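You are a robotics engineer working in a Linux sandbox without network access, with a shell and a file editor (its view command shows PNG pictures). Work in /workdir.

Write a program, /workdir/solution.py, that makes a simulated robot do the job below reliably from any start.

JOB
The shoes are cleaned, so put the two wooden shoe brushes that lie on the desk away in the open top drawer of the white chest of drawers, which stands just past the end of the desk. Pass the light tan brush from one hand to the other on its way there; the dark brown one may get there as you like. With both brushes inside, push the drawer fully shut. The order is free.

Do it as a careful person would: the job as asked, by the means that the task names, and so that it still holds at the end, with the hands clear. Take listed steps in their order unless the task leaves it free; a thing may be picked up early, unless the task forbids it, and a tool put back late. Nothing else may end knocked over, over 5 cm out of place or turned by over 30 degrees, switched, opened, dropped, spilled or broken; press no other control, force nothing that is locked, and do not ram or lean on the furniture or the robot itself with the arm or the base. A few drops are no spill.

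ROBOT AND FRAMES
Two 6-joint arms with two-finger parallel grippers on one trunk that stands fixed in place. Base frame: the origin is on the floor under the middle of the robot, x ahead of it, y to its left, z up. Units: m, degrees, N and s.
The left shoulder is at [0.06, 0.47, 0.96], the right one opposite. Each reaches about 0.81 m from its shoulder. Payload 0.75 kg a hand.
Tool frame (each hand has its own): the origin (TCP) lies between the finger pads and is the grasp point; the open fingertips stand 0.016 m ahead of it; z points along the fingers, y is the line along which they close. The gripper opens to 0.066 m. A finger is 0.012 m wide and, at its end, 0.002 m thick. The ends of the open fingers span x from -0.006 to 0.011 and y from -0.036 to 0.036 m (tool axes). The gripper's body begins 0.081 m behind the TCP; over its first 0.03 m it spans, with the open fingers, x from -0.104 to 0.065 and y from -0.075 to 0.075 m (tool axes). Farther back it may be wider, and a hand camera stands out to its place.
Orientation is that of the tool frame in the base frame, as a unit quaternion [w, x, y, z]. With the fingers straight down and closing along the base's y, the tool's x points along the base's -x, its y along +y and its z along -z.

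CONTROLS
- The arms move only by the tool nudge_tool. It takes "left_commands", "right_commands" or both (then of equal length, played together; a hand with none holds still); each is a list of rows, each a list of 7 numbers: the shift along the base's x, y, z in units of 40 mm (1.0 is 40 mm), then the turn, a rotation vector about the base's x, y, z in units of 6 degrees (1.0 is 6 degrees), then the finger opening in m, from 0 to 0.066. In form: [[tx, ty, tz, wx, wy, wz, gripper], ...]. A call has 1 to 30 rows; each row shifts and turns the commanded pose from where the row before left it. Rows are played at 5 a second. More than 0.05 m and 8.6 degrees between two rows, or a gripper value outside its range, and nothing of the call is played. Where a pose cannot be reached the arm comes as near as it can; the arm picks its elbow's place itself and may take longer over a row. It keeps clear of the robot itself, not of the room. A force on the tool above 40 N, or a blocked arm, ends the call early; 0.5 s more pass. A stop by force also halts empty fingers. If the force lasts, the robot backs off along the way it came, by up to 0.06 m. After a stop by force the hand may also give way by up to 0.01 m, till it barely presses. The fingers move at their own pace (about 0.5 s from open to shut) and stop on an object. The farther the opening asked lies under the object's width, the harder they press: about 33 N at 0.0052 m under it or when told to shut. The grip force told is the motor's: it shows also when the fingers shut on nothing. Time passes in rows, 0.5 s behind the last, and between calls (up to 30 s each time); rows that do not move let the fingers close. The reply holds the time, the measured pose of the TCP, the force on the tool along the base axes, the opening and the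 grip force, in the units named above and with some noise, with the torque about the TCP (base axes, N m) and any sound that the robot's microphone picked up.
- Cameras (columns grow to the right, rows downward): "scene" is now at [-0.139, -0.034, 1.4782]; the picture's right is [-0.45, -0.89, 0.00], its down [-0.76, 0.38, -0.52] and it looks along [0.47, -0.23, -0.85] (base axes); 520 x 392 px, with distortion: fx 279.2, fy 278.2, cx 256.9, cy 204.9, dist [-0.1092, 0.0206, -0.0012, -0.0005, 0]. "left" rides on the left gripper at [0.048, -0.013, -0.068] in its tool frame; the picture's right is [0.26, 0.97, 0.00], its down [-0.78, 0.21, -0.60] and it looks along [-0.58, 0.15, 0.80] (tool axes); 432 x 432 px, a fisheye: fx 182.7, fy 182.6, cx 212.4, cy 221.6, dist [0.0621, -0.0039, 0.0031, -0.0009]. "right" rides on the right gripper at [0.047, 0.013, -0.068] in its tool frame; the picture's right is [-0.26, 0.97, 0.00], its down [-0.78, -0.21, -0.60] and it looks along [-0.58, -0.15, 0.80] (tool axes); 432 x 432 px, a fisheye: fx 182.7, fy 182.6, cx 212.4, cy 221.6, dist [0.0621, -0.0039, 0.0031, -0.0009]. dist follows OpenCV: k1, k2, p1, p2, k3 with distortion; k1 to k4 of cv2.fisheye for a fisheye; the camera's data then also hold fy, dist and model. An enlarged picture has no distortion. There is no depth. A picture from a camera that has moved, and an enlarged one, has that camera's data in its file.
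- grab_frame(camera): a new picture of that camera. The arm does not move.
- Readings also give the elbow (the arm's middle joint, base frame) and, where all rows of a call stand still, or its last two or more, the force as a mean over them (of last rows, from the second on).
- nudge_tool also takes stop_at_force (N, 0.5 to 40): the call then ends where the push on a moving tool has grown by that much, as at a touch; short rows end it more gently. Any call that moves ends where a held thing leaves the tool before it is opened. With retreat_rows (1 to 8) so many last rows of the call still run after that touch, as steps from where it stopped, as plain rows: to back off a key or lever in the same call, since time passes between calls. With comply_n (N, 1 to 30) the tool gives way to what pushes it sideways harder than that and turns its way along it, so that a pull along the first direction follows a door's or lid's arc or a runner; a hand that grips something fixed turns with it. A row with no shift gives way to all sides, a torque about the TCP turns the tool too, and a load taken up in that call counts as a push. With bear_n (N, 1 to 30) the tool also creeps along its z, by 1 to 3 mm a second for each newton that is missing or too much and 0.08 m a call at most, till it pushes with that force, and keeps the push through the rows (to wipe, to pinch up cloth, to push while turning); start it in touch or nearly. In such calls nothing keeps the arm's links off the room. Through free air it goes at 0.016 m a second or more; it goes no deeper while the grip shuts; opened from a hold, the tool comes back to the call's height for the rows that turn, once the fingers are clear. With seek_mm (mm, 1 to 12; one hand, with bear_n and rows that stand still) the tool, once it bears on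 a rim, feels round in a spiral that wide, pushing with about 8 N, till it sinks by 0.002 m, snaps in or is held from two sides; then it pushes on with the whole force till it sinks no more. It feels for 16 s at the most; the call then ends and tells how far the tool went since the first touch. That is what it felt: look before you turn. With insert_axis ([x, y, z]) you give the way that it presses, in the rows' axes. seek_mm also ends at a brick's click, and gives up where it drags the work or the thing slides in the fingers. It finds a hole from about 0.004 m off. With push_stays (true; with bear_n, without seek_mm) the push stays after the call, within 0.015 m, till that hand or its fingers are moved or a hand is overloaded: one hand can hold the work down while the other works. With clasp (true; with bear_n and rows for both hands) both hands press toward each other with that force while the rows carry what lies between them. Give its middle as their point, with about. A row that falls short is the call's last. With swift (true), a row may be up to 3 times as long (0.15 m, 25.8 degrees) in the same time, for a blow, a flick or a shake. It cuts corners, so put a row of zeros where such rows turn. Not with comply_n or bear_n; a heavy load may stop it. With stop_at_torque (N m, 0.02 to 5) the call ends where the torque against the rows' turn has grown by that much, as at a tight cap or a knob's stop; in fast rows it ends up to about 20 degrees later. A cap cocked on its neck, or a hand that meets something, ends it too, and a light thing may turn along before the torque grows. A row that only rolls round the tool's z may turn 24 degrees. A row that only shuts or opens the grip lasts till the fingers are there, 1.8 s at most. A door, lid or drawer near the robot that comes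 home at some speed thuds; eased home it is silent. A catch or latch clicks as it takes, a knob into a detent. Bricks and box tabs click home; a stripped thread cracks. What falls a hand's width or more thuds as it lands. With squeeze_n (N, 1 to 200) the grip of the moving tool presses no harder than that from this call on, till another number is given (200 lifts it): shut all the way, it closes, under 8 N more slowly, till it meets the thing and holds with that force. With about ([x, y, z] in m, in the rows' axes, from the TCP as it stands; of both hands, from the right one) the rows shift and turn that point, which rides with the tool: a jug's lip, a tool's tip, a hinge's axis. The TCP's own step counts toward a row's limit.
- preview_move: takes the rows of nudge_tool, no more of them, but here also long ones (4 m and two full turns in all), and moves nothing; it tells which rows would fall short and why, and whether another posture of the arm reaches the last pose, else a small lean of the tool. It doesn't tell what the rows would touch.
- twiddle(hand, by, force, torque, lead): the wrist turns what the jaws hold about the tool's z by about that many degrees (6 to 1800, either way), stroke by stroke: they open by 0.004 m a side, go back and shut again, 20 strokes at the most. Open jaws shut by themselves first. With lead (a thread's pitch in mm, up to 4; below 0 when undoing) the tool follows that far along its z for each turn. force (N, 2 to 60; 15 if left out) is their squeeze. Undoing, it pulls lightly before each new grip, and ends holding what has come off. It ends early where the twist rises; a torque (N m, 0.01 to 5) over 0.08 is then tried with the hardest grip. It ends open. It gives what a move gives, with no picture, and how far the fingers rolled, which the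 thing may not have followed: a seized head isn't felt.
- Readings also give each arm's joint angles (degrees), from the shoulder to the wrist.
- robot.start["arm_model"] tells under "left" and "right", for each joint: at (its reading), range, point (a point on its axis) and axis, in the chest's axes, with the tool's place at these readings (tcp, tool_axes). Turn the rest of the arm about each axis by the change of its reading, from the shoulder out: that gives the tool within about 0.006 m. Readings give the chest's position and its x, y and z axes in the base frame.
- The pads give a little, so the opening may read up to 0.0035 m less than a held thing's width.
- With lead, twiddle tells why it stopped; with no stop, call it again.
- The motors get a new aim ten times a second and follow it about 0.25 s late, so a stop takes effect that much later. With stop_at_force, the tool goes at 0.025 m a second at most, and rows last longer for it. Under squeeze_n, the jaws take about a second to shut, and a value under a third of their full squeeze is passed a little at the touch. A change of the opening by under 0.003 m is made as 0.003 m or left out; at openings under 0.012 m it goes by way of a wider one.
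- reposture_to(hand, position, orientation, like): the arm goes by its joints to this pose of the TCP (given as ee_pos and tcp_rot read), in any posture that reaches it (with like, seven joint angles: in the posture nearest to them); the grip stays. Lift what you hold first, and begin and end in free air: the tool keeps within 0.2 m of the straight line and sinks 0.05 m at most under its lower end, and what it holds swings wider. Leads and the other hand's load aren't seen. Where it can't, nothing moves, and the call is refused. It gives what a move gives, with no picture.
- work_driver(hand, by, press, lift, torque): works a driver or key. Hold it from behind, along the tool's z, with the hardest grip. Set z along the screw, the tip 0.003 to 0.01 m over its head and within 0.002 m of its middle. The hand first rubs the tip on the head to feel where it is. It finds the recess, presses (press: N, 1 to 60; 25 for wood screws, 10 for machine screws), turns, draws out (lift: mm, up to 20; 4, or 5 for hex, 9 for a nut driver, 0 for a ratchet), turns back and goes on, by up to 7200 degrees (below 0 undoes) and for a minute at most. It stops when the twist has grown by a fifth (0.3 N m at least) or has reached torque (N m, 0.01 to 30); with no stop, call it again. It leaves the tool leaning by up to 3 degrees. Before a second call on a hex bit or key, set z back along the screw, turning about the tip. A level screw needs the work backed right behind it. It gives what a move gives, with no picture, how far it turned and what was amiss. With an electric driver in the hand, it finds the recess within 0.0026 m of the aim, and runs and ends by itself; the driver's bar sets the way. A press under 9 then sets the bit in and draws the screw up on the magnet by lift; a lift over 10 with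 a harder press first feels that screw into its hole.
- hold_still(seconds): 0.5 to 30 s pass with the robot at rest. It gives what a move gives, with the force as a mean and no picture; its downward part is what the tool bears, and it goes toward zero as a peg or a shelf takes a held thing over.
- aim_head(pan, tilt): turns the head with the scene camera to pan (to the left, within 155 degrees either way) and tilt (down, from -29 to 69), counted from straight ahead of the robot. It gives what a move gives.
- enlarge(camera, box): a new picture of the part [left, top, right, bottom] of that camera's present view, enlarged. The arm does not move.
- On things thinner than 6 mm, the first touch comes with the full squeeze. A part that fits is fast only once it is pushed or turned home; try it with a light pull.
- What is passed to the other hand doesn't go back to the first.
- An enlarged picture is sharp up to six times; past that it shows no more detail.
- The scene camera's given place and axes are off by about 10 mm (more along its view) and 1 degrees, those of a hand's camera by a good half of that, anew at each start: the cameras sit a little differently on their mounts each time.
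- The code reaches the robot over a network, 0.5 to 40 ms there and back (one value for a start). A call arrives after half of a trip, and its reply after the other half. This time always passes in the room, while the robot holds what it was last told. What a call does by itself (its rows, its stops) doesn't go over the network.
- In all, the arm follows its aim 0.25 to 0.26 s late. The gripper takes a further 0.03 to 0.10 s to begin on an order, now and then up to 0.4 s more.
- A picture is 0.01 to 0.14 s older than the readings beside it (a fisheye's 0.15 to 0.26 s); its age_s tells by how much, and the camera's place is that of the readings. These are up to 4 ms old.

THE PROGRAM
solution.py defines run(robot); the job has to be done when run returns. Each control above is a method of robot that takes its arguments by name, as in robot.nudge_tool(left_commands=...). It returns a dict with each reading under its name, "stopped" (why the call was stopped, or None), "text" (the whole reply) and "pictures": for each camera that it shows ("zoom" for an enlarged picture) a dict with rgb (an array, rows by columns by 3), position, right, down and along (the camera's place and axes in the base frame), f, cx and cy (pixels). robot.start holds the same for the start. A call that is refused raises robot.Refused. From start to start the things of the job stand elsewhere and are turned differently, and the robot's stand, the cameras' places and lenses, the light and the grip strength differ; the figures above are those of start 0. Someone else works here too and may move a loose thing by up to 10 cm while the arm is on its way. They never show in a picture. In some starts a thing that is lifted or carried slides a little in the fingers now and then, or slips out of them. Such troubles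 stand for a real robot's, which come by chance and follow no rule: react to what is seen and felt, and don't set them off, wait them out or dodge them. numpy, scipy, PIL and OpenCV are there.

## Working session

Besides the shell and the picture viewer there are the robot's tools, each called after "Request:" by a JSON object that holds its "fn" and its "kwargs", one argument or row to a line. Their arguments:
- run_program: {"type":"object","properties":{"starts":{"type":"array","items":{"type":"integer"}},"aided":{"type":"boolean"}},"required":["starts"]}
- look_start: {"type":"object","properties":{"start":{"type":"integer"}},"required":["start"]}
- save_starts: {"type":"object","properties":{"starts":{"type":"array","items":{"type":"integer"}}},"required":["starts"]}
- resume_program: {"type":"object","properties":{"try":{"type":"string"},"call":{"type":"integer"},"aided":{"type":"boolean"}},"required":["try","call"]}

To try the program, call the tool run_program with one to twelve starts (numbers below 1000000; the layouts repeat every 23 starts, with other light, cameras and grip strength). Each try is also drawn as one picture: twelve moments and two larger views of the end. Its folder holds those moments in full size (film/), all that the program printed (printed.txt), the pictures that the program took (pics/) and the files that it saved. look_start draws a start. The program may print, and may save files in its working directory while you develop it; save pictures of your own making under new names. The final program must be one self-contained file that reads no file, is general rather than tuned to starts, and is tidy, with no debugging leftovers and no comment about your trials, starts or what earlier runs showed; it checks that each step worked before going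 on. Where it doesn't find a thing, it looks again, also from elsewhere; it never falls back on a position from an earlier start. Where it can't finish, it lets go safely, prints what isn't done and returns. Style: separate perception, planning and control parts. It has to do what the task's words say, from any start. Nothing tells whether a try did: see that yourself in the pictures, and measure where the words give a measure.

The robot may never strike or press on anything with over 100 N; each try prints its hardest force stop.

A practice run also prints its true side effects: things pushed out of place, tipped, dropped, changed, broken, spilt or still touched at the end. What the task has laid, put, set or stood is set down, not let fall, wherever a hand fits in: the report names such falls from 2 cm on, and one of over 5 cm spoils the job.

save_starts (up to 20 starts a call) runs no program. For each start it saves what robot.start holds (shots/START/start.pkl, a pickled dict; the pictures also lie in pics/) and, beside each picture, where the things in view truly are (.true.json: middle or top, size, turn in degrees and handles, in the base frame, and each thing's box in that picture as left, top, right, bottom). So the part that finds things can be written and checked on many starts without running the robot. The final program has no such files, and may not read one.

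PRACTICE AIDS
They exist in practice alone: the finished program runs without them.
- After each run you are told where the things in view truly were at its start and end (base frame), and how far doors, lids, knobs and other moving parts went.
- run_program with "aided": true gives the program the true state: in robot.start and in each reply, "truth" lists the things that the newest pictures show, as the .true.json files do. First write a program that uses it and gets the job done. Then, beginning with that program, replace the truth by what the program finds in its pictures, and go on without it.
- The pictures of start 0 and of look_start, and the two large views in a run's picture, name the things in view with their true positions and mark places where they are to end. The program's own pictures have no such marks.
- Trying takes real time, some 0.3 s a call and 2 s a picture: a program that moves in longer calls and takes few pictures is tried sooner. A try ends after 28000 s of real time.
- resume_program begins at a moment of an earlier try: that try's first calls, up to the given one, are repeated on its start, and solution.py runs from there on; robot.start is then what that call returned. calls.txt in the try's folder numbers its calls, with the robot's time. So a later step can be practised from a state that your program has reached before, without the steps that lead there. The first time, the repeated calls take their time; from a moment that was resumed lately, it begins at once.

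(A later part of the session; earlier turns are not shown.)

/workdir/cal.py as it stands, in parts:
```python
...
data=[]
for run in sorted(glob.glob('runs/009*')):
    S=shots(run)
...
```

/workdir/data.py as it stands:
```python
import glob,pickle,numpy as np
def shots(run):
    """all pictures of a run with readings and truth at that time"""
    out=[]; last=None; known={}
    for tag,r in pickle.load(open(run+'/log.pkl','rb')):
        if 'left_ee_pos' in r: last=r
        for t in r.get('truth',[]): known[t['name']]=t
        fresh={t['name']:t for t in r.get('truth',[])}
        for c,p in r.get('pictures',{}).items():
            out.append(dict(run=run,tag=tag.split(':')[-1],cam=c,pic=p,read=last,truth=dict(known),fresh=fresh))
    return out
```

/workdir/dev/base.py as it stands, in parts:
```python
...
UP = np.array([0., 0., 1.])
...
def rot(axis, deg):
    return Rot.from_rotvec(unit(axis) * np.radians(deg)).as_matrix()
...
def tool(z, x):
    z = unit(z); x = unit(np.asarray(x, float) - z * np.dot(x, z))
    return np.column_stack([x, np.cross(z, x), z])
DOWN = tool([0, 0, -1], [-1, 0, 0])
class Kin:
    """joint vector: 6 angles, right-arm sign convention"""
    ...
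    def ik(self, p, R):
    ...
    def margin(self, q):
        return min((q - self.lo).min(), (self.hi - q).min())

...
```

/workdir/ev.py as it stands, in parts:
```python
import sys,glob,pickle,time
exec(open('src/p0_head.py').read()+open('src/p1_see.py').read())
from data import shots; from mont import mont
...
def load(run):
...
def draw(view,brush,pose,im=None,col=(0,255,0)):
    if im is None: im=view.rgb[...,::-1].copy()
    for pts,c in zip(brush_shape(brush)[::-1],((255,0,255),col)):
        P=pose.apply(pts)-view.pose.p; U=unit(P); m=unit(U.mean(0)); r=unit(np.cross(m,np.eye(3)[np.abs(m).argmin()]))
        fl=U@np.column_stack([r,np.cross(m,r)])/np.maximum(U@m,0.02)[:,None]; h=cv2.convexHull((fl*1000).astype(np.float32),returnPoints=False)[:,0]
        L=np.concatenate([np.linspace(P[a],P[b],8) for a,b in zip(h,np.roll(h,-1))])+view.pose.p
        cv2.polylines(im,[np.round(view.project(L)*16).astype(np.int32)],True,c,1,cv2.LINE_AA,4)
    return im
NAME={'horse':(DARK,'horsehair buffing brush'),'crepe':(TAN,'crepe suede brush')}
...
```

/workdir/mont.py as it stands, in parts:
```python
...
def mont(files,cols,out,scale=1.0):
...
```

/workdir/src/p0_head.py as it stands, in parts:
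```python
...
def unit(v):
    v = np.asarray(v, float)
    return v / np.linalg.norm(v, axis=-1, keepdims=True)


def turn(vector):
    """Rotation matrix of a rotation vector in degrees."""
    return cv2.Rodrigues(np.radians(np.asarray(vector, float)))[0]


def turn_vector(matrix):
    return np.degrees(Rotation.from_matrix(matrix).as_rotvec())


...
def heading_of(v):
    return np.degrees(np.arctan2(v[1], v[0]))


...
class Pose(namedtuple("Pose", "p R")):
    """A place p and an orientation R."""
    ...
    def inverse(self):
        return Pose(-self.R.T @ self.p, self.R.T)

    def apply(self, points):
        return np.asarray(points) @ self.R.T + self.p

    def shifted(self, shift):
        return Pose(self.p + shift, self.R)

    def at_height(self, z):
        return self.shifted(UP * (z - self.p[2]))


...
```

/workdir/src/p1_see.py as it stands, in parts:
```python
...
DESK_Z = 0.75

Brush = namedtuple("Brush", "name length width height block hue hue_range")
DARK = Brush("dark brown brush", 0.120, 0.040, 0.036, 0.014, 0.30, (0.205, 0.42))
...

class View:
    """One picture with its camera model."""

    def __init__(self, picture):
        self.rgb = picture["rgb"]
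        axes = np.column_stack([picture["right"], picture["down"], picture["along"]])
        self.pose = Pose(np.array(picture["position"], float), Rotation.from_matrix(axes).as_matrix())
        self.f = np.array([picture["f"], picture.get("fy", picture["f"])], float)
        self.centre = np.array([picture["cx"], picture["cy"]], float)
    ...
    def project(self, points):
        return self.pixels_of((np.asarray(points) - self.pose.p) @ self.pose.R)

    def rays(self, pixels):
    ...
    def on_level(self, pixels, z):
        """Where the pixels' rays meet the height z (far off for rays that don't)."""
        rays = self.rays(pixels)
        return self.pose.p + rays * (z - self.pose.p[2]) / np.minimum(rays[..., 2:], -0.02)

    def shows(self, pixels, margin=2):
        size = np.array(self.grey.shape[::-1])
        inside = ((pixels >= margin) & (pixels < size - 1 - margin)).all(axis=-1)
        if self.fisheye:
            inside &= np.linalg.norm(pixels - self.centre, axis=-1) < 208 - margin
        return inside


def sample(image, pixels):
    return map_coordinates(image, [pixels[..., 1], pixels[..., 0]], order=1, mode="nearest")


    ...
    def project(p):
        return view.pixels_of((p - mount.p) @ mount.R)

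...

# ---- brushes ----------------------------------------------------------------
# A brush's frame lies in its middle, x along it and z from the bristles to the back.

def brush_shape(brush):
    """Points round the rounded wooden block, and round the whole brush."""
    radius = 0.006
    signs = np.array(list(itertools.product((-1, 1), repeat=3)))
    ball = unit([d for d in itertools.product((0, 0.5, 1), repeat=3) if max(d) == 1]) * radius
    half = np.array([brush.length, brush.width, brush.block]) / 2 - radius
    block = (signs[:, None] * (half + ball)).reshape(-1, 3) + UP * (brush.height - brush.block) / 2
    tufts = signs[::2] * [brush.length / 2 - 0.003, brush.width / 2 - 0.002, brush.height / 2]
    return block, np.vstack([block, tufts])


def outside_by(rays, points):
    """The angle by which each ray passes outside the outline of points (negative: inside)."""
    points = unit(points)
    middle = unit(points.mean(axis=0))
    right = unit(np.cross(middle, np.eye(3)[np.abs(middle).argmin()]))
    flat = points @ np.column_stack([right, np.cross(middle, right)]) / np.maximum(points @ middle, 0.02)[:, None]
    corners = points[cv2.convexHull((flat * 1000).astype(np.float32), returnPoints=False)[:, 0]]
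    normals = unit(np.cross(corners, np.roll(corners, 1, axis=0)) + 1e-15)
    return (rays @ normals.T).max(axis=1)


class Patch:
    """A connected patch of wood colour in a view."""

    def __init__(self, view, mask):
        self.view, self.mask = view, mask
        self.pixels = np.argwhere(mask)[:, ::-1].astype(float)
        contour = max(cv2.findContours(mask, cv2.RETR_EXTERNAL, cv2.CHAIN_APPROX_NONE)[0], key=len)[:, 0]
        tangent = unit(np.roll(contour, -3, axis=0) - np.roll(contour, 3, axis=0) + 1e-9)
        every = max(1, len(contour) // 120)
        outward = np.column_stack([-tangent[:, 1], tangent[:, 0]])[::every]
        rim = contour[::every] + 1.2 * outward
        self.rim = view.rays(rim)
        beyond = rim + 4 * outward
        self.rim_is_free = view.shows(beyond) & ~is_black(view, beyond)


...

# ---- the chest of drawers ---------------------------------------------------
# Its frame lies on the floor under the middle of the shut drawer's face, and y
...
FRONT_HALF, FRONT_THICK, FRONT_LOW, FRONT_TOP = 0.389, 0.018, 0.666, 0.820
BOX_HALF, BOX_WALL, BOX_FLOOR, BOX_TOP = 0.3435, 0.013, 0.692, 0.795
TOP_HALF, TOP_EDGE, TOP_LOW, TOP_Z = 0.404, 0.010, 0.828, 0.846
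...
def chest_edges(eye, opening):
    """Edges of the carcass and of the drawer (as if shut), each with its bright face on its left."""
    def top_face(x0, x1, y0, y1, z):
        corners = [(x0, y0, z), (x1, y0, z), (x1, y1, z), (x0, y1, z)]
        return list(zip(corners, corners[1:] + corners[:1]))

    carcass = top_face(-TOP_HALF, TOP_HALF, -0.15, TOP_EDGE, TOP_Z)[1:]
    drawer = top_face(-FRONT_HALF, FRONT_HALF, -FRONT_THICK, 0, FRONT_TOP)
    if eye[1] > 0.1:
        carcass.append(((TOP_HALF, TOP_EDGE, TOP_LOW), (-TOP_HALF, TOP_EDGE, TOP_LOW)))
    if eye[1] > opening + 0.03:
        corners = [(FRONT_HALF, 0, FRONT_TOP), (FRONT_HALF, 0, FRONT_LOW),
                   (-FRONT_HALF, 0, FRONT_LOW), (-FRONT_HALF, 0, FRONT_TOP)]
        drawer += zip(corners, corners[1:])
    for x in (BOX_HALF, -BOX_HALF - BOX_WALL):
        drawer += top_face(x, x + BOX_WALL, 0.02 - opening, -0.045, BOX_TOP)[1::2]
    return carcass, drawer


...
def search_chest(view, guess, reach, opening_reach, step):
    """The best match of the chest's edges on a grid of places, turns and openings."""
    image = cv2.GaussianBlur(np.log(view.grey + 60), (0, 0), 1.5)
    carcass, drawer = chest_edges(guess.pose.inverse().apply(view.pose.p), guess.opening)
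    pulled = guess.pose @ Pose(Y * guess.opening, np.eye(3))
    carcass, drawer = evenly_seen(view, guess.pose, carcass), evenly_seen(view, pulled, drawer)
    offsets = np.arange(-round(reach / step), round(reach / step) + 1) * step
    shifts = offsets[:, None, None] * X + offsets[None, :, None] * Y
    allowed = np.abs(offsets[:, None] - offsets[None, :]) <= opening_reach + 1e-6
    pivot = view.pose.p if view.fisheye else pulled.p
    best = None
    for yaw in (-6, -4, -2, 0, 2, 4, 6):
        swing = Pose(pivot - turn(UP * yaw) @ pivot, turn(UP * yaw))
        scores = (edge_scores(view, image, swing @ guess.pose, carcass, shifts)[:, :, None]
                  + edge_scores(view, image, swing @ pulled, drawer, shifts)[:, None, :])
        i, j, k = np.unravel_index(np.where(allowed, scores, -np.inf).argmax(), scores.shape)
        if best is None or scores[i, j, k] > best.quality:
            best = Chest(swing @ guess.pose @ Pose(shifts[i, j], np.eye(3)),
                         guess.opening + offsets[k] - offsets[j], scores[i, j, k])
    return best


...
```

View /workdir/v/a.png

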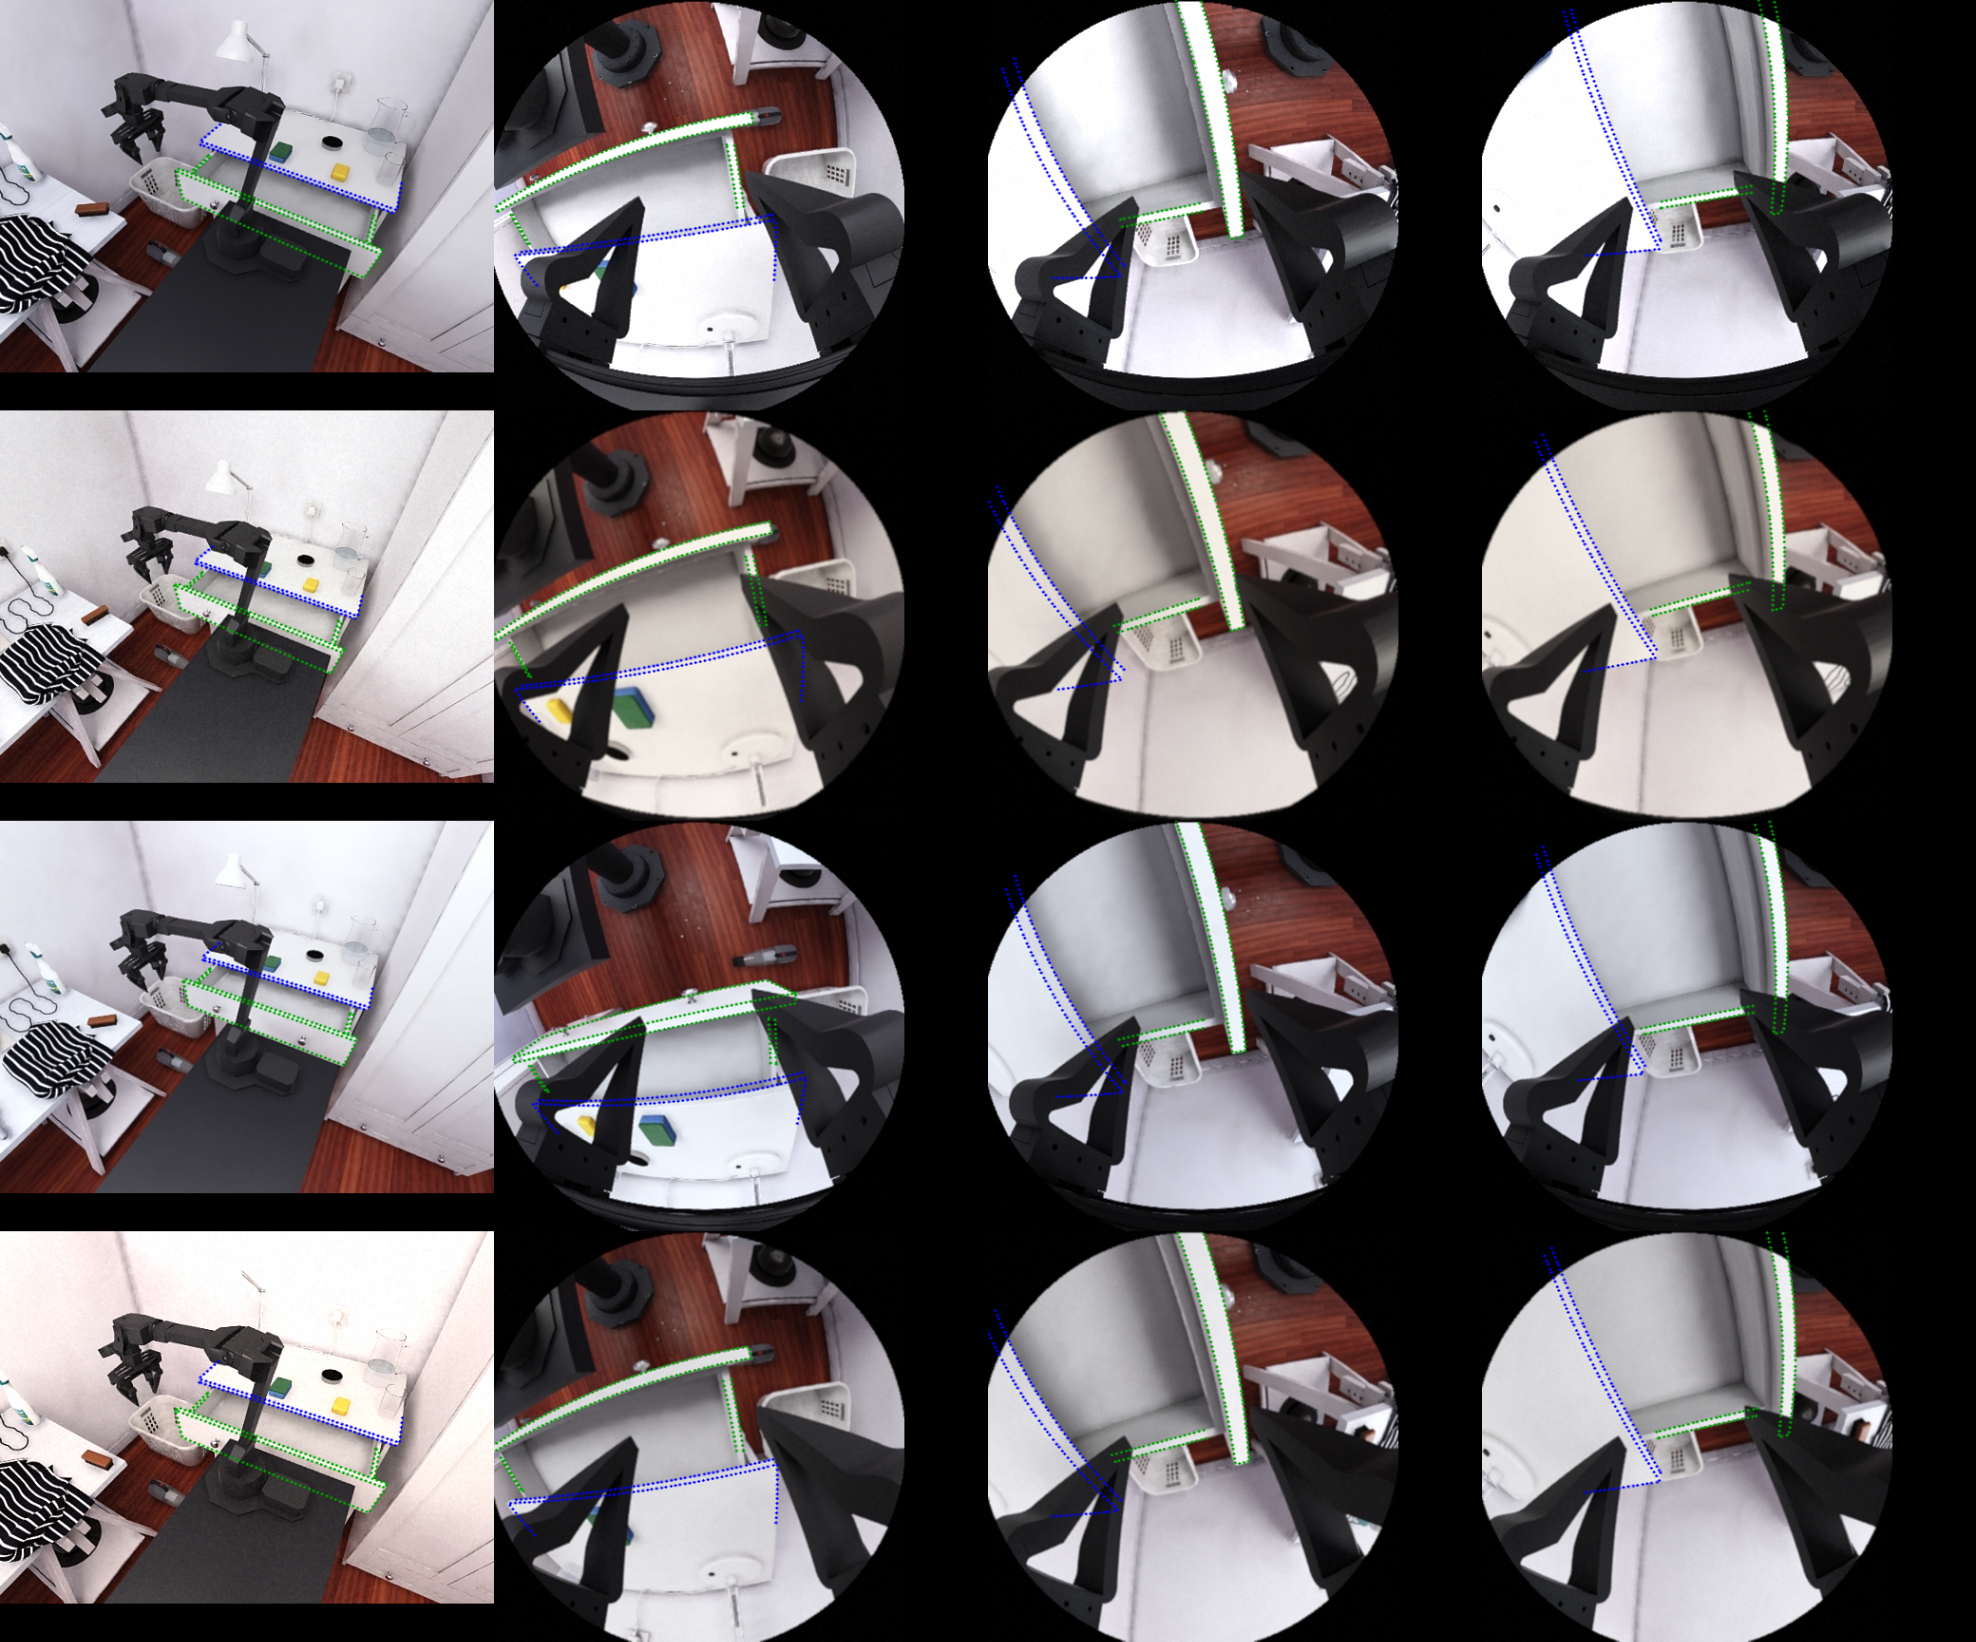

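```bash
cd /workdir && python3 - <<'E'
s=open('src/p1_see.py').read()
old=s[s.index("    carcass = top_face(-TOP_HALF"):s.index("    for x in (BOX_HALF")]
new='''    carcass = top_face(-TOP_HALF, TOP_HALF, -0.15, TOP_EDGE, TOP_Z)[1:]
    if eye[1] > TOP_EDGE:
        carcass[1] = ((TOP_HALF, TOP_EDGE, TOP_LOW), (-TOP_HALF, TOP_EDGE, TOP_LOW))
    drawer = top_face(-FRONT_HALF, FRONT_HALF, -FRONT_THICK, 0, FRONT_TOP)
    if eye[1] > opening:
        corners = [(FRONT_HALF, 0, FRONT_TOP), (FRONT_HALF, 0, FRONT_LOW),
                   (-FRONT_HALF, 0, FRONT_LOW), (-FRONT_HALF, 0, FRONT_TOP)]
        drawer[2:3] = zip(corners, corners[1:])
'''
s=s.replace(old,new).replace("for yaw in (-6, -4, -2, 0, 2, 4, 6):","for yaw in range(-8, 9, 2):")
open('src/p1_see.py','w').write(s)
E
python3 t.py | grep -v "chest0\|above" | awk '{printf "%s | ", $0; if (NR%2==0) print ""}' | sed 's/  */ /g; s/start//g; s/ t [0-9.]*//g'
cat > t2.py <<'E'
import sys; sys.path.insert(0,'dev')
from base import *
def hand(h,lean=0.,roll=0.): return rot(UP,h)@rot([1,0,0],roll)@rot([0,1,0],-lean)@DOWN
def along(d): return np.array([np.cos(np.radians(d)),np.sin(np.radians(d)),0.])
def ok(k,p,R,qm):
    q=k.ik(p,R); return bool(q) and k.margin(q[0])>3 and q[0][2]>qm
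def need(k,c,yaw,mis,leans,qm=28):
    for roll in range(0,60,5):
        for h0 in (yaw,yaw+180):
            for m in {0,mis,-mis}:
                for a in leans:
                    for b in (roll,-roll):
                        p=c-along(h0)*0.033; p[2]=0.773+0.02*abs(np.sin(np.radians(b)))
                        if ok(k,p,hand(h0+m,a,b),qm): return roll
    return 99
import json
for i in range(23):
    st=pickle.load(open(f'shots/{i}/start.pkl','rb')); T={}
    import glob
    for f in glob.glob(f'shots/{i}/pics/*.true.json'):
        j=json.load(open(f)); j=j if isinstance(j,list) else j.get('things',j)
        for t in j:
            if 'brush' in t['name']: T[t['name'][:5]]=t
    out=[]
    for n,side,leans in (('horse','right',range(0,45,5)),('crepe','left',range(0,55,5))):
        if n not in T: out.append(n+' ?'); continue
        k=Kin(side); c=np.array(T[n]['centre']); d=c-k.S; r=np.hypot(*d[:2]); ang=(T[n]['yaw']-np.degrees(np.arctan2(d[1],d[0]))+90)%180-90
        out.append(f"{n} r {r:.3f} ang {ang:4.0f} roll {[need(k,c,T[n]['yaw'],m,leans) for m in (0,15,25)]}"+(f" pass {[need(k,c,T[n]['yaw'],m,[35,40,45]) for m in (0,15)]}" if n=='crepe' else ''))
    print(i,' | '.join(out))
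E
python3 t2.py
```

```text
0 chest [ -2.8 -18.9 12.8] open -3.2 [-0.3 -0.8 -0.9] q 0.90 163 | 0 chest1 [-10.6 -1.5 16.7] open -19.9 [ 2. 0.2 -1.4] q 0.95 168 | 
0 chest2 [1.5 2.5 5. ] open -3.0 [ 1.8 -0.1 -1.4] q 0.94 168 | 0 placed_horse [1.6 1.3 3.6] open -2.4 [ 1.6 0. -1.6] q 0.97 187 | 
0 both [0.5 0.8 5.5] open -3.7 [ 1.7 -0.4 -1.4] q 0.90 166 | 12 chest [11.3 -2.5 -4.8] open -0.3 [ 0.8 -0.3 -0.3] q 0.96 141 | 
12 chest1 [-11.9 -6.3 3.4] open -4.3 [-1.2 2.8 2.8] q 0.72 178 | 12 chest2 [-17.7 -4. -2.6] open -1.3 [-1.5 3. 2.7] q 0.99 171 | 
12 placed_horse [-17.3 -0.6 -3. ] open -1.8 [-1.5 2.8 3.3] q 0.99 176 | 12 both [-21.5 -0.5 -4.2] open -2.9 [-1.4 3.1 2.9] q 0.99 181 | 
14 chest [11.9 -7.4 0.8] open -2.9 [ 0.3 -0.3 0.9] q 0.83 183 | 14 chest1 [-2.3 -4.1 4.3] open -4.8 [ 1.4 -1.2 0.1] q 0.70 180 | 
14 chest2 [ 2. -2.2 1.8] open 0.3 [ 1.2 -0.9 0.2] q 0.99 183 | 14 placed_horse [-0.2 -4.1 2. ] open 0.2 [ 0.3 -1.1 -0.2] q 0.98 165 | 
16 chest [-16.2 2.3 -1.8] open -0.6 [0.2 0.2 0.9] q 0.94 176 | 16 chest1 [-7.6 -1.5 0.5] open 1.1 [-0.2 2.5 0.7] q 0.96 191 | 
16 chest2 [-10.5 0.4 -0.8] open -0.0 [-0.3 3.1 0.4] q 0.99 176 | 16 placed_horse [-9.7 0.7 -0.2] open -1.1 [-0.5 2.9 0.5] q 0.99 196 | 
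16 both [-13.1 1.8 -3.8] open -0.7 [-0.4 3. 0.4] q 0.99 192 | 19 chest [-13.2 -1.9 -18.8] open -1.4 [1.2 0.5 0.3] q 0.97 144 | 
19 chest1 [ -1.4 -18.2 15. ] open -13.2 [ 0.3 -4.2 -5.9] q 0.96 192 | 19 chest2 [ 17.2 -21.6 1.4] open -1.2 [-2.2 -4.1 -6.1] q 0.97 185 | 
19 placed_horse [ 10.3 -20.9 2.7] open 7.3 [-0.3 -2.2 -7.2] q 0.98 212 | 29 chest [ -8.6 -33.6 0.5] open 2.1 [ 0.2 -0.3 -0.5] q 0.99 184 | 
29 chest1 [0.1 4.4 1.5] open 0.5 [ 1.8 0.8 -1.1] q 0.97 182 | 29 chest2 [2.3 7. 3.8] open 1.0 [ 1.8 0.9 -1.2] q 0.99 185 | 
29 placed_horse [0.5 4.8 4.9] open -0.9 [ 1.7 0.7 -1.2] q 0.99 184 | 29 both [1.3 5.3 4.2] open -0.9 [ 1.8 0.6 -1.2] q 0.99 192 | 
32 chest [ 11.8 -35.2 -1.2] open 1.2 [ 0.6 -0.7 -1.2] q 0.98 167 | 32 chest1 [2.1 1.3 3.2] open -0.1 [ 2.2 0.3 -4. ] q 0.94 172 | 
32 chest2 [10.3 3.8 4.5] open 2.1 [ 1.8 0.2 -3.8] q 0.98 168 | 32 placed_horse [8.5 0.4 4.7] open 2.3 [ 1.7 0.1 -4.2] q 0.99 177 | 
32 both [ 8.2 -2.7 6.5] open -0.5 [ 1.7 -0.1 -3.9] q 0.97 171 | 8 chest [-15.1 -23.1 -14.1] open -1.1 [ 0.9 0.4 -0.9] q 0.98 138 | 
8 chest1 [-0.3 -7.1 3.2] open -2.6 [ 0.1 -0.9 -3. ] q 0.93 181 | 8 chest2 [ 5.5 -8.9 2. ] open -0.8 [-0.1 -0.7 -2.9] q 0.98 194 | 
8 placed_horse [ 0.3 -8.6 3.7] open -1.1 [-0. -0.1 -3.1] q 0.98 178 | 8 both [ 0.6 -14.9 5.1] open -3.6 [-0.4 -0.7 -2.9] q 0.99 192 | 
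0 horse r 0.577 ang   25 roll [0, 0, 0] | crepe ?
1 horse r 0.644 ang  -58 roll [0, 0, 0] | crepe r 0.540 ang  -80 roll [0, 0, 0] pass [0, 0]
2 horse r 0.440 ang  -89 roll [0, 0, 0] | crepe r 0.605 ang  -53 roll [0, 0, 0] pass [0, 0]
3 horse r 0.583 ang  -53 roll [0, 0, 0] | crepe r 0.537 ang   39 roll [0, 0, 0] pass [0, 0]
4 horse r 0.666 ang  -41 roll [0, 0, 0] | crepe r 0.675 ang   41 roll [0, 0, 0] pass [0, 0]
5 horse r 0.593 ang   81 roll [0, 0, 0] | crepe r 0.636 ang  -36 roll [0, 0, 0] pass [0, 0]
6 horse r 0.508 ang   -9 roll [0, 0, 0] | crepe r 0.529 ang  -46 roll [0, 0, 0] pass [0, 0]
7 horse r 0.512 ang   -2 roll [0, 0, 0] | crepe r 0.488 ang  -82 roll [0, 0, 0] pass [0, 0]
8 horse r 0.663 ang   26 roll [0, 0, 0] | crepe r 0.702 ang  -18 roll [0, 0, 0] pass [0, 0]
9 horse r 0.514 ang   61 roll [0, 0, 0] | crepe r 0.616 ang   -7 roll [0, 0, 0] pass [0, 0]
10 horse r 0.645 ang  -17 roll [0, 0, 0] | crepe r 0.597 ang   72 roll [0, 0, 0] pass [0, 0]
11 horse r 0.645 ang  -23 roll [0, 0, 0] | crepe r 0.554 ang  -10 roll [0, 0, 0] pass [0, 0]
12 horse r 0.686 ang   68 roll [20, 15, 5] | crepe r 0.543 ang   78 roll [0, 0, 0] pass [0, 0]
13 horse r 0.613 ang  -26 roll [0, 0, 0] | crepe r 0.533 ang    5 roll [0, 0, 0] pass [0, 0]
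14 horse r 0.630 ang   35 roll [0, 0, 0] | crepe r 0.675 ang   69 roll [20, 10, 0] pass [20, 10]
15 horse r 0.640 ang  -82 roll [15, 10, 0] | crepe r 0.550 ang  -53 roll [0, 0, 0] pass [0, 0]
16 horse r 0.534 ang   -7 roll [0, 0, 0] | crepe r 0.546 ang   84 roll [0, 0, 0] pass [0, 0]
17 horse r 0.567 ang  -82 roll [0, 0, 0] | crepe r 0.643 ang  -44 roll [0, 0, 0] pass [0, 0]
18 horse r 0.576 ang   30 roll [0, 0, 0] | crepe r 0.559 ang   82 roll [0, 0, 0] pass [0, 0]
19 horse r 0.672 ang  -25 roll [0, 0, 0] | crepe r 0.683 ang  -78 roll [25, 20, 15] pass [35, 20]
20 horse r 0.624 ang   54 roll [0, 0, 0] | crepe r 0.601 ang  -89 roll [5, 0, 0] pass [15, 5]
21 horse r 0.590 ang   45 roll [0, 0, 0] | crepe r 0.494 ang   75 roll [0, 0, 0] pass [0, 0]
22 horse r 0.653 ang    0 roll [0, 0, 0] | crepe r 0.597 ang  -49 roll [0, 0, 0] pass [0, 0]
```

```bash
cd /workdir && python3 - <<'E'
s=open('src/p1_see.py').read()
a=s.index("Brush = namedtuple"); b=s.index("class View:")
s=s[:a]+'''# block is the wood's thickness; roll tells how the brush lies (0: on its bristles).
Brush = namedtuple("Brush", "name length width height block hue hue_range roll")
DARK = Brush("dark brown brush", 0.120, 0.040, 0.036, 0.014, 0.30, (0.19, 0.40), 0)
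TAN = Brush("light tan brush", 0.110, 0.034, 0.033, 0.014, 0.53, (0.40, 0.85), 0)
FLOOR_HUE = 0.13


'''+s[b:]
a=s.index("# ---- brushes"); b=s.index("# ---- the chest of drawers")
s=s[:a]+'''# ---- brushes ----------------------------------------------------------------
# A brush's frame lies in its middle, with x along it and z up from what it lay on.

class Sighting(namedtuple("Sighting", "brush pose score")):
    """A brush with its pose and how well that explains the picture (1 at best)."""

    @property
    def heading(self):
        return heading_of(self.pose.R[:, 0])

    def facing(self, direction):
        """The same brush, described with its x axis towards direction."""
        if self.pose.R[:, 0] @ direction >= 0:
            return self
        return Sighting(self.brush._replace(roll=-self.brush.roll),
                        Pose(self.pose.p, self.pose.R @ turn(UP * 180)), self.score)


def brush_shape(brush):
    """Points round the rounded wooden block, round the whole brush, and inside the block."""
    radius = 0.006
    signs = np.array(list(itertools.product((-1, 1), repeat=3)))
    ball = unit([d for d in itertools.product((0, 0.5, 1), repeat=3) if max(d) == 1]) * radius
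    size = np.array([brush.length, brush.width, brush.block])
    back = UP * (brush.height - brush.block) / 2
    block = (signs[:, None] * (size / 2 - radius + ball)).reshape(-1, 3) + back
    tufts = signs[::2] * [brush.length / 2 - 0.003, brush.width / 2 - 0.002, brush.height / 2]
    core = np.array(list(itertools.product(np.linspace(-0.44, 0.44, 12), (-0.3, 0, 0.3), [0]))) * size + back
    return [points @ turn(X * brush.roll).T for points in (block, np.vstack([block, tufts]), core)]


def outside_by(rays, points):
    """The angle by which each ray passes outside the outline of points (negative: inside)."""
    points = unit(points)
    middle = unit(points.mean(axis=0))
    right = unit(np.cross(middle, np.eye(3)[np.abs(middle).argmin()]))
    flat = points @ np.column_stack([right, np.cross(middle, right)])
    flat = (1000 * flat / np.maximum(points @ middle, 0.02)[:, None]).astype(np.float32)
    corners = points[cv2.convexHull(flat, returnPoints=False)[:, 0]]
    normals = unit(np.cross(corners, np.roll(corners, 1, axis=0)) + 1e-15)
    return (rays @ normals.T).max(axis=1)


def is_black(view, pixels):
    """Whether pixels show something black, such as a finger, that may hide other things."""
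    red, blue = sample(view.colours[..., 0], pixels), sample(view.colours[..., 2], pixels)
    return (red < 95) & (red - blue < 22)


class Patch:
    """A connected patch of wood colour in a view, with the rays through its rim."""

    def __init__(self, view, mask):
        self.view, self.mask = view, mask
        self.pixels = np.argwhere(mask)[:, ::-1].astype(float)
        contour = max(cv2.findContours(mask, cv2.RETR_EXTERNAL, cv2.CHAIN_APPROX_NONE)[0], key=len)[:, 0]
        tangent = unit(np.roll(contour, -3, axis=0) - np.roll(contour, 3, axis=0) + 1e-9)
        every = max(1, len(contour) // 120)
        outward = np.column_stack([-tangent[:, 1], tangent[:, 0]])[::every]
        rim = contour[::every] + 1.2 * outward
        self.rim = view.rays(rim)
        self.rim_is_free = view.shows(rim + 4 * outward) & ~is_black(view, rim + 4 * outward)

    def explains(self, core):
        """How much of the block shows wood; a part that is hidden counts by half."""
        pixels = self.view.project(core)
        wood = sample(self.mask.astype(np.float32), pixels) > 0.5
        hidden = ~self.view.shows(pixels) | is_black(self.view, pixels)
        return np.where(wood, 1.0, 0.5 * hidden).mean()


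def wood_patches(view, brush):
    def tint(blur):
        red, green, blue = cv2.split(cv2.GaussianBlur(view.colours, (0, 0), blur))
        return red - blue, (green - blue) / np.maximum(red - blue, 1), (red - blue) / np.maximum(red, 1)

    chroma, hue, saturation = tint(0.9)
    wood = chroma * np.clip((hue - FLOOR_HUE) / (brush.hue - FLOOR_HUE), 0, 1)
    nearby = cv2.dilate(cv2.blur(wood, (3, 3)), np.ones((7, 7), np.uint8))
    mask = (wood > np.maximum(0.45 * nearby, 12)) & (saturation > 0.16) & (hue < 0.95)
    mask &= tint(1.5)[1] > FLOOR_HUE + 0.38 * (brush.hue - FLOOR_HUE)
    mask = cv2.morphologyEx(mask.astype(np.uint8), cv2.MORPH_OPEN, np.ones((3, 3), np.uint8))
    _, labels, stats, _ = cv2.connectedComponentsWithStats(mask, connectivity=4)
    patches = []
    for label in 1 + np.argsort(-stats[1:, cv2.CC_STAT_AREA])[:20]:
        part = labels == label
        if (part.sum() >= 40 and brush.hue_range[0] < np.median(hue[part]) < brush.hue_range[1]
                and np.percentile(saturation[part], 75) > 0.3):
            patches.append(Patch(view, part.astype(np.uint8)))
    return patches


def fit_brush(patch, brush, guess, axes, shift_spread, turn_spread, pivot=None):
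    """The pose near guess whose outline matches the patch.

    The spreads tell how far the pose may differ from guess, along axes and about them at pivot.
    """
    view = patch.view
    block, whole, core = brush_shape(brush)
    pivot = guess.p if pivot is None else pivot
    spread = np.concatenate([shift_spread, turn_spread])
    scale = np.minimum(spread, [0.01] * 3 + [10] * 3)

    def pose_at(x):
        shift, swing = axes @ (x * scale)[:3], turn(axes @ (x * scale)[3:])
        return Pose(pivot + shift + swing @ (guess.p - pivot), swing @ guess.R)

    def misses(x):
        pose = pose_at(x).shifted(-view.pose.p)
        inside = np.minimum(outside_by(patch.rim, pose.apply(block)), 0)
        outside = np.maximum(outside_by(patch.rim, pose.apply(whole)), 0)
        return (outside + inside * np.where(patch.rim_is_free, 1.0, 0.1)) * view.f[0]

    def residuals(x, tolerance):
        miss = misses(x) / tolerance
        return np.append(np.sign(miss) * np.sqrt(np.log1p(miss**2) * 40 / len(miss)), x * scale / spread)

    x = np.zeros(6)
    for tolerance in (8.0, 1.5):
        result = least_squares(residuals, x, args=(tolerance,), max_nfev=25, ftol=1e-3, xtol=1e-3)
        x = result.x
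    pose = pose_at(x)
    score = (np.abs(misses(x)) < 3).mean() * patch.explains(pose.apply(core)) - result.cost / 100
    return Sighting(brush, pose, score)


def find_lying(view, brush, level, plausible, tumbled):
    """The brush lying at the height level, at a plausible place, or None.

    A brush that has tumbled may also lie on its side or back.
    """
    sightings = []
    for patch in wood_patches(view, brush):
        spots = view.on_level(patch.pixels[::3], level + 0.75 * brush.height)
        _, sizes, axes = np.linalg.svd(spots - spots.mean(axis=0), full_matrices=False)
        middle = np.percentile(spots @ axes.T, (2, 98), axis=0).mean(axis=0) @ axes
        if not plausible(middle) or not 0.35 < sizes[0] * np.sqrt(12 / len(spots)) / brush.length < 2.2:
            continue
        guess = Pose(middle, turn(UP * heading_of(axes[0]))).at_height(level + brush.height / 2)
        for roll in (0, 90, -90, 180) if tumbled else (0,):
            seen = fit_brush(patch, brush._replace(roll=roll), guess, np.eye(3), (1, 1, 0.01), (3, 3, 360))
            sightings.append(seen._replace(score=seen.score - (0.01 if roll else 0)))
    return best_of(sightings, 0.55)


def patches_near(view, brush, pose):
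    """The wood patches that lie about where the brush is expected."""
    whole = pose.apply(brush_shape(brush)[1]) - view.pose.p
    near = [patch for patch in wood_patches(view, brush) if outside_by(patch.rim, whole).min() < 0.3]
    return [patch for patch in near if len(patch.pixels) > 0.2 * len(near[0].pixels)]


def find_near(view, expected, shift_spread, turn_spread):
    """The brush close to an expected sighting, or None."""
    brush, pose = expected.brush, expected.pose
    return best_of([fit_brush(patch, brush, pose, np.eye(3), [shift_spread] * 3, [turn_spread] * 3)
                    for patch in patches_near(view, brush, pose)], 0.45)


def find_held(view, tool, held):
    """The brush between the fingers (tool frame), or None; it may have slid or swung there."""
    pose = tool @ held.pose
    sightings = []
    for patch in patches_near(view, held.brush, pose):
        for swing in (0, 30, -30, 60, -60, 90, -90):
            guess = tool @ Pose(np.zeros(3), turn(Y * swing)) @ held.pose
            seen = fit_brush(patch, held.brush, guess, tool.R, (0.008, 0.003, 0.008), (4, 15, 4), tool.p)
            sightings.append(Sighting(seen.brush, tool.inverse() @ seen.pose, seen.score - abs(swing) / 1000))
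            if swing == 0 and seen.score > 0.85:
                break
    return best_of(sightings, 0.3)


def best_of(sightings, least_score):
    return max((s for s in sightings if s.score > least_score), key=lambda s: s.score, default=None)


'''+s[b:]
open('src/p1_see.py','w').write(s)
s=open('ev.py').read().replace("brush_shape(brush)[::-1]","brush_shape(brush)[1::-1]"); open('ev.py','w').write(s)
E
cat > t.py <<'E'
from ev import *
import json
desk=lambda p: 0.3<p[0]<1.1 and abs(p[1])<0.9
ims=[]; bad=0
for run in sorted(glob.glob('runs/009*')):
    S=load(run); k=0; out=[]
    for s in S:
        tag=s['tag']; keys=[]
        if tag=='desk' and s['cam']=='scene': keys=['crepe','horse']
        elif tag.split('_')[0] in('survey','look','hover'): keys=[tag.split('_')[1]]
        for key in keys:
            b,n=NAME[key]; t=s['truth'][n]; f=find_lying(s['view'],b,DESK_Z,desk,True)
            out.append(f"{tag[:4]}{key[0]} "+('NONE' if f is None else f"{np.linalg.norm((f.pose.p-t['centre'])[:2])*1000:.0f},{(f.pose.p[2]-t['centre'][2])*1000:.0f} r{f.brush.roll} {f.score:.2f}"))
    print(run[9:],' | '.join(out))
    prev={}
    for s in S:
        tag=s['tag']; key='horse' if 'horse' in tag else 'crepe'; b,n=NAME[key]
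        if tag.split('_')[0] in('lifted','above','offer','took','meet0','meet1','meet2'):
            t=s['truth'][n]; T=s['tool']
            if t['centre'][2]<0.76 or np.linalg.norm(T.p-t['centre'])>0.17: continue
            g=Sighting(b,Pose(np.array(t['centre']),turn(UP*t['yaw'])),0).facing(-T.R[:,0])
            t0=time.time()
            if tag.startswith('meet'): f=find_near(s['view'],g,0.02,8); P=f and f.pose
            else: f=find_held(s['view'],T,g._replace(pose=T.inverse()@g.pose)); P=f and T@f.pose
            im=s['view'].rgb[...,::-1].copy(); cv2.putText(im,run[14:]+tag,(2,12),0,0.45,(0,255,0),1); ims.append(im)
            if f is None: print('   ',tag,'NONE'); continue
            draw(s['view'],b,P,im)
            print('   ',tag,((P.p-g.pose.p)@g.pose.R*1000).round(1),turn_vector(g.pose.R.T@P.R).round(1),'true tilt',t['tilt'],'%.2f t %.2f'%(f.score,time.time()-t0))
mont(ims[:42],7,'v/a.png',0.65)
E
python3 t.py
```

```text
start0 deskc 30,4 r0 0.99 | deskh 17,-1 r0 1.00 | survh 3,-3 r0 0.99 | hoveh 1,-2 r0 0.98 | survc 3,1 r0 0.99 | lookc 2,1 r0 0.99 | hovec 4,4 r0 0.99
    lifted_horse [-0.1 -0.1 -2.2] [ 2.3  1.7 -1.4] true tilt 2 0.83 t 0.23
    above_horse [ 2.8  3.1 -3. ] [ 1.2 -0.4 -1.6] true tilt 1 0.94 t 0.04
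    lifted_crepe [-4.1  3.   2.1] [-0.6 -2.5  1.1] true tilt 1 0.94 t 0.04
start12 deskc 12,0 r0 1.00 | deskh 14,-0 r180 0.99 | survh 7,-7 r0 0.98 | hoveh 4,-4 r-90 0.98 | survc 6,2 r0 1.00 | lookc 3,11 r180 0.98 | hovec 10,-10 r0 0.98
    lifted_horse [ 5.3 -1.9 -2.3] [1.4 2.1 5.5] true tilt 6 0.74 t 0.32
    above_horse [-1.6  4.5 -2.4] [3.9 4.  2.5] true tilt 21 0.68 t 0.29
    lifted_crepe [ 1.2 11.  -8.9] [6.1 3.5 1.7] true tilt 0 0.81 t 0.30
start14 deskc 16,2 r0 0.99 | deskh 31,-1 r180 0.96 | survh 5,-3 r0 1.00 | hoveh 3,-2 r0 0.98 | survc 4,2 r0 1.00 | lookc 7,1 r0 0.98 | hovec 8,6 r0 0.99
    lifted_horse [ 1.8 -1.9 -0.5] [ 2.  -0.6  0.5] true tilt 1 0.84 t 0.34
    above_horse [ 0.8 -2.5 -0.8] [ 2.  -2.3  0.1] true tilt 3 0.52 t 0.33
start16 deskc 29,-0 r0 0.99 | deskh 13,-0 r0 1.00 | survh 6,-11 r0 0.98 | hoveh 4,2 r180 0.99 | survc 2,1 r0 1.00 | lookc 2,3 r0 0.99 | hovec 1,4 r0 0.99
    lifted_horse [ 0.3 -1.1 -0.8] [-0.4  4.   0.6] true tilt 2 0.96 t 0.03
    above_horse [ 0.1  3.9 -1.3] [-0.1  1.5  0.8] true tilt 3 0.91 t 0.03
    lifted_crepe [-1.   0.9  4.7] [ 2.1 12.1  0.8] true tilt 16 0.98 t 0.32
    offer [-0.9  1.6  5.1] [ 1.2 10.8  0.5] true tilt 20 0.98 t 0.05
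    meet0 [ 4.9 -1.8  1.2] [-0.8  5.4  0.4] true tilt 20 0.94 t 0.03
    meet1 [ 1.4 -0.7 -0.4] [-0.6 13.7  1.1] true tilt 20 0.97 t 0.04
    meet2 [ 3.1 -0.6 -3.6] [-4.4 18.8  0.8] true tilt 20 0.95 t 0.04
    took [ 3.5 -1.  -2.8] [-1.9 19.1  0.5] true tilt 20 0.96 t 0.04
    above_crepe [0.4 4.1 3. ] [ 0.2 15.5  1. ] true tilt 13 0.97 t 0.04
start19 deskc 42,-1 r0 0.99 | deskh 28,-3 r0 0.99 | survh 15,7 r0 0.99 | lookh 11,5 r0 0.98 | hoveh 7,7 r180 0.99 | survc 2,2 r0 1.00
    lifted_horse NONE
    above_horse [-13.9   0.8  -0.1] [ 3.1 34.6 -0.2] true tilt 5 0.38 t 0.39
start29 deskc 31,0 r0 0.99 | deskh 30,-0 r0 1.00 | survh 2,-7 r0 0.99 | hoveh 1,-1 r0 0.99 | survc 4,-0 r0 1.00 | lookc 3,1 r0 0.99 | hovec 7,-3 r0 1.00 | lookc 4,1 r0 0.99 | hovec 6,-3 r0 0.99
    lifted_horse [ 0.6 -0.8 -1.3] [ 0.6  3.4 -1.2] true tilt 2 0.97 t 0.03
    above_horse [ 3.7  5.4 -1.3] [ 0.6  0.6 -1. ] true tilt 2 0.91 t 0.04
    lifted_crepe [ 0.8 -4.4 -3.3] [-5.   1.8 -1.5] true tilt 2 0.98 t 0.03
    offer [ 1.2 -2.6 -1.4] [-3.1  1.4 -0.1] true tilt 2 0.94 t 0.04
    meet0 [ 3.6 -1.   5.3] [-0.1 -0.6 -0.5] true tilt 2 0.90 t 0.03
    meet1 [ 3.1 -0.8  1.2] [-1.2  0.1 -0.4] true tilt 2 0.94 t 0.03
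    meet2 [ 3.  -0.4 -0.3] [-1.9  0.5 -1.5] true tilt 2 0.99 t 0.03
    took [ 3.3 -0.6 -0. ] [-1.3  1.  -1. ] true tilt 1 0.99 t 0.03
    above_crepe [4.5 6.5 0.4] [-0.8  1.  -0.9] true tilt 3 0.97 t 0.04
start32 deskc 41,1 r0 1.00 | deskh 17,0 r0 0.99 | survh 7,2 r0 0.99 | hoveh 4,8 r180 0.96 | survc 8,1 r180 0.98 | lookc 3,-1 r0 0.99 | hovec 18,-10 r0 0.99 | lookc 7,8 r180 0.98 | hovec 22,-5 r0 0.99
    lifted_horse [-9.2  0.  10.7] [ 10.5 169.4   0.9] true tilt 3 0.40 t 0.29
    above_horse [2.2 1.3 0.5] [ 2.2 -2.  -4.1] true tilt 2 0.94 t 0.04
    lifted_crepe [ 12.9 -22.8  -5.2] [-12.    3.4  -5.6] true tilt 0 0.75 t 0.34
start8 deskc 49,-1 r0 0.96 | deskh 21,-2 r0 0.96 | survh 9,-6 r0 0.99 | lookh 6,-6 r0 0.98 | hoveh 3,-2 r0 0.98 | survc 9,-3 r0 1.00 | lookc 6,-4 r0 0.99 | hovec 8,-6 r0 0.99
    lifted_horse [-2.6 -2.3 21.2] [ 1.3 26.6 -0.8] true tilt 2 0.38 t 0.35
    above_horse NONE
    lifted_crepe [ -6.  -12.6  -4.2] [-2.4  3.4 -6.3] true tilt 1 0.92 t 0.04
    offer [ -2.4 -10.9  -3.4] [-1.6  2.5 -6.7] true tilt 3 0.94 t 0.04
    meet0 [-1.3  8.5  6. ] [-0.2  0.1 -3.2] true tilt 3 0.87 t 0.03
    meet1 [-2.4  6.   4.2] [-0.3  1.3 -2.9] true tilt 3 0.92 t 0.03
    meet2 [-3.   3.9  2.4] [-0.5  2.6 -2.9] true tilt 3 0.92 t 0.03
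    took [-3.5  3.5  2.3] [-0.3  2.7 -2.8] true tilt 3 0.92 t 0.03
    above_crepe [-0.8 -1.5 -0.4] [ 0.5  2.9 -2.4] true tilt 3 0.84 t 0.24
```

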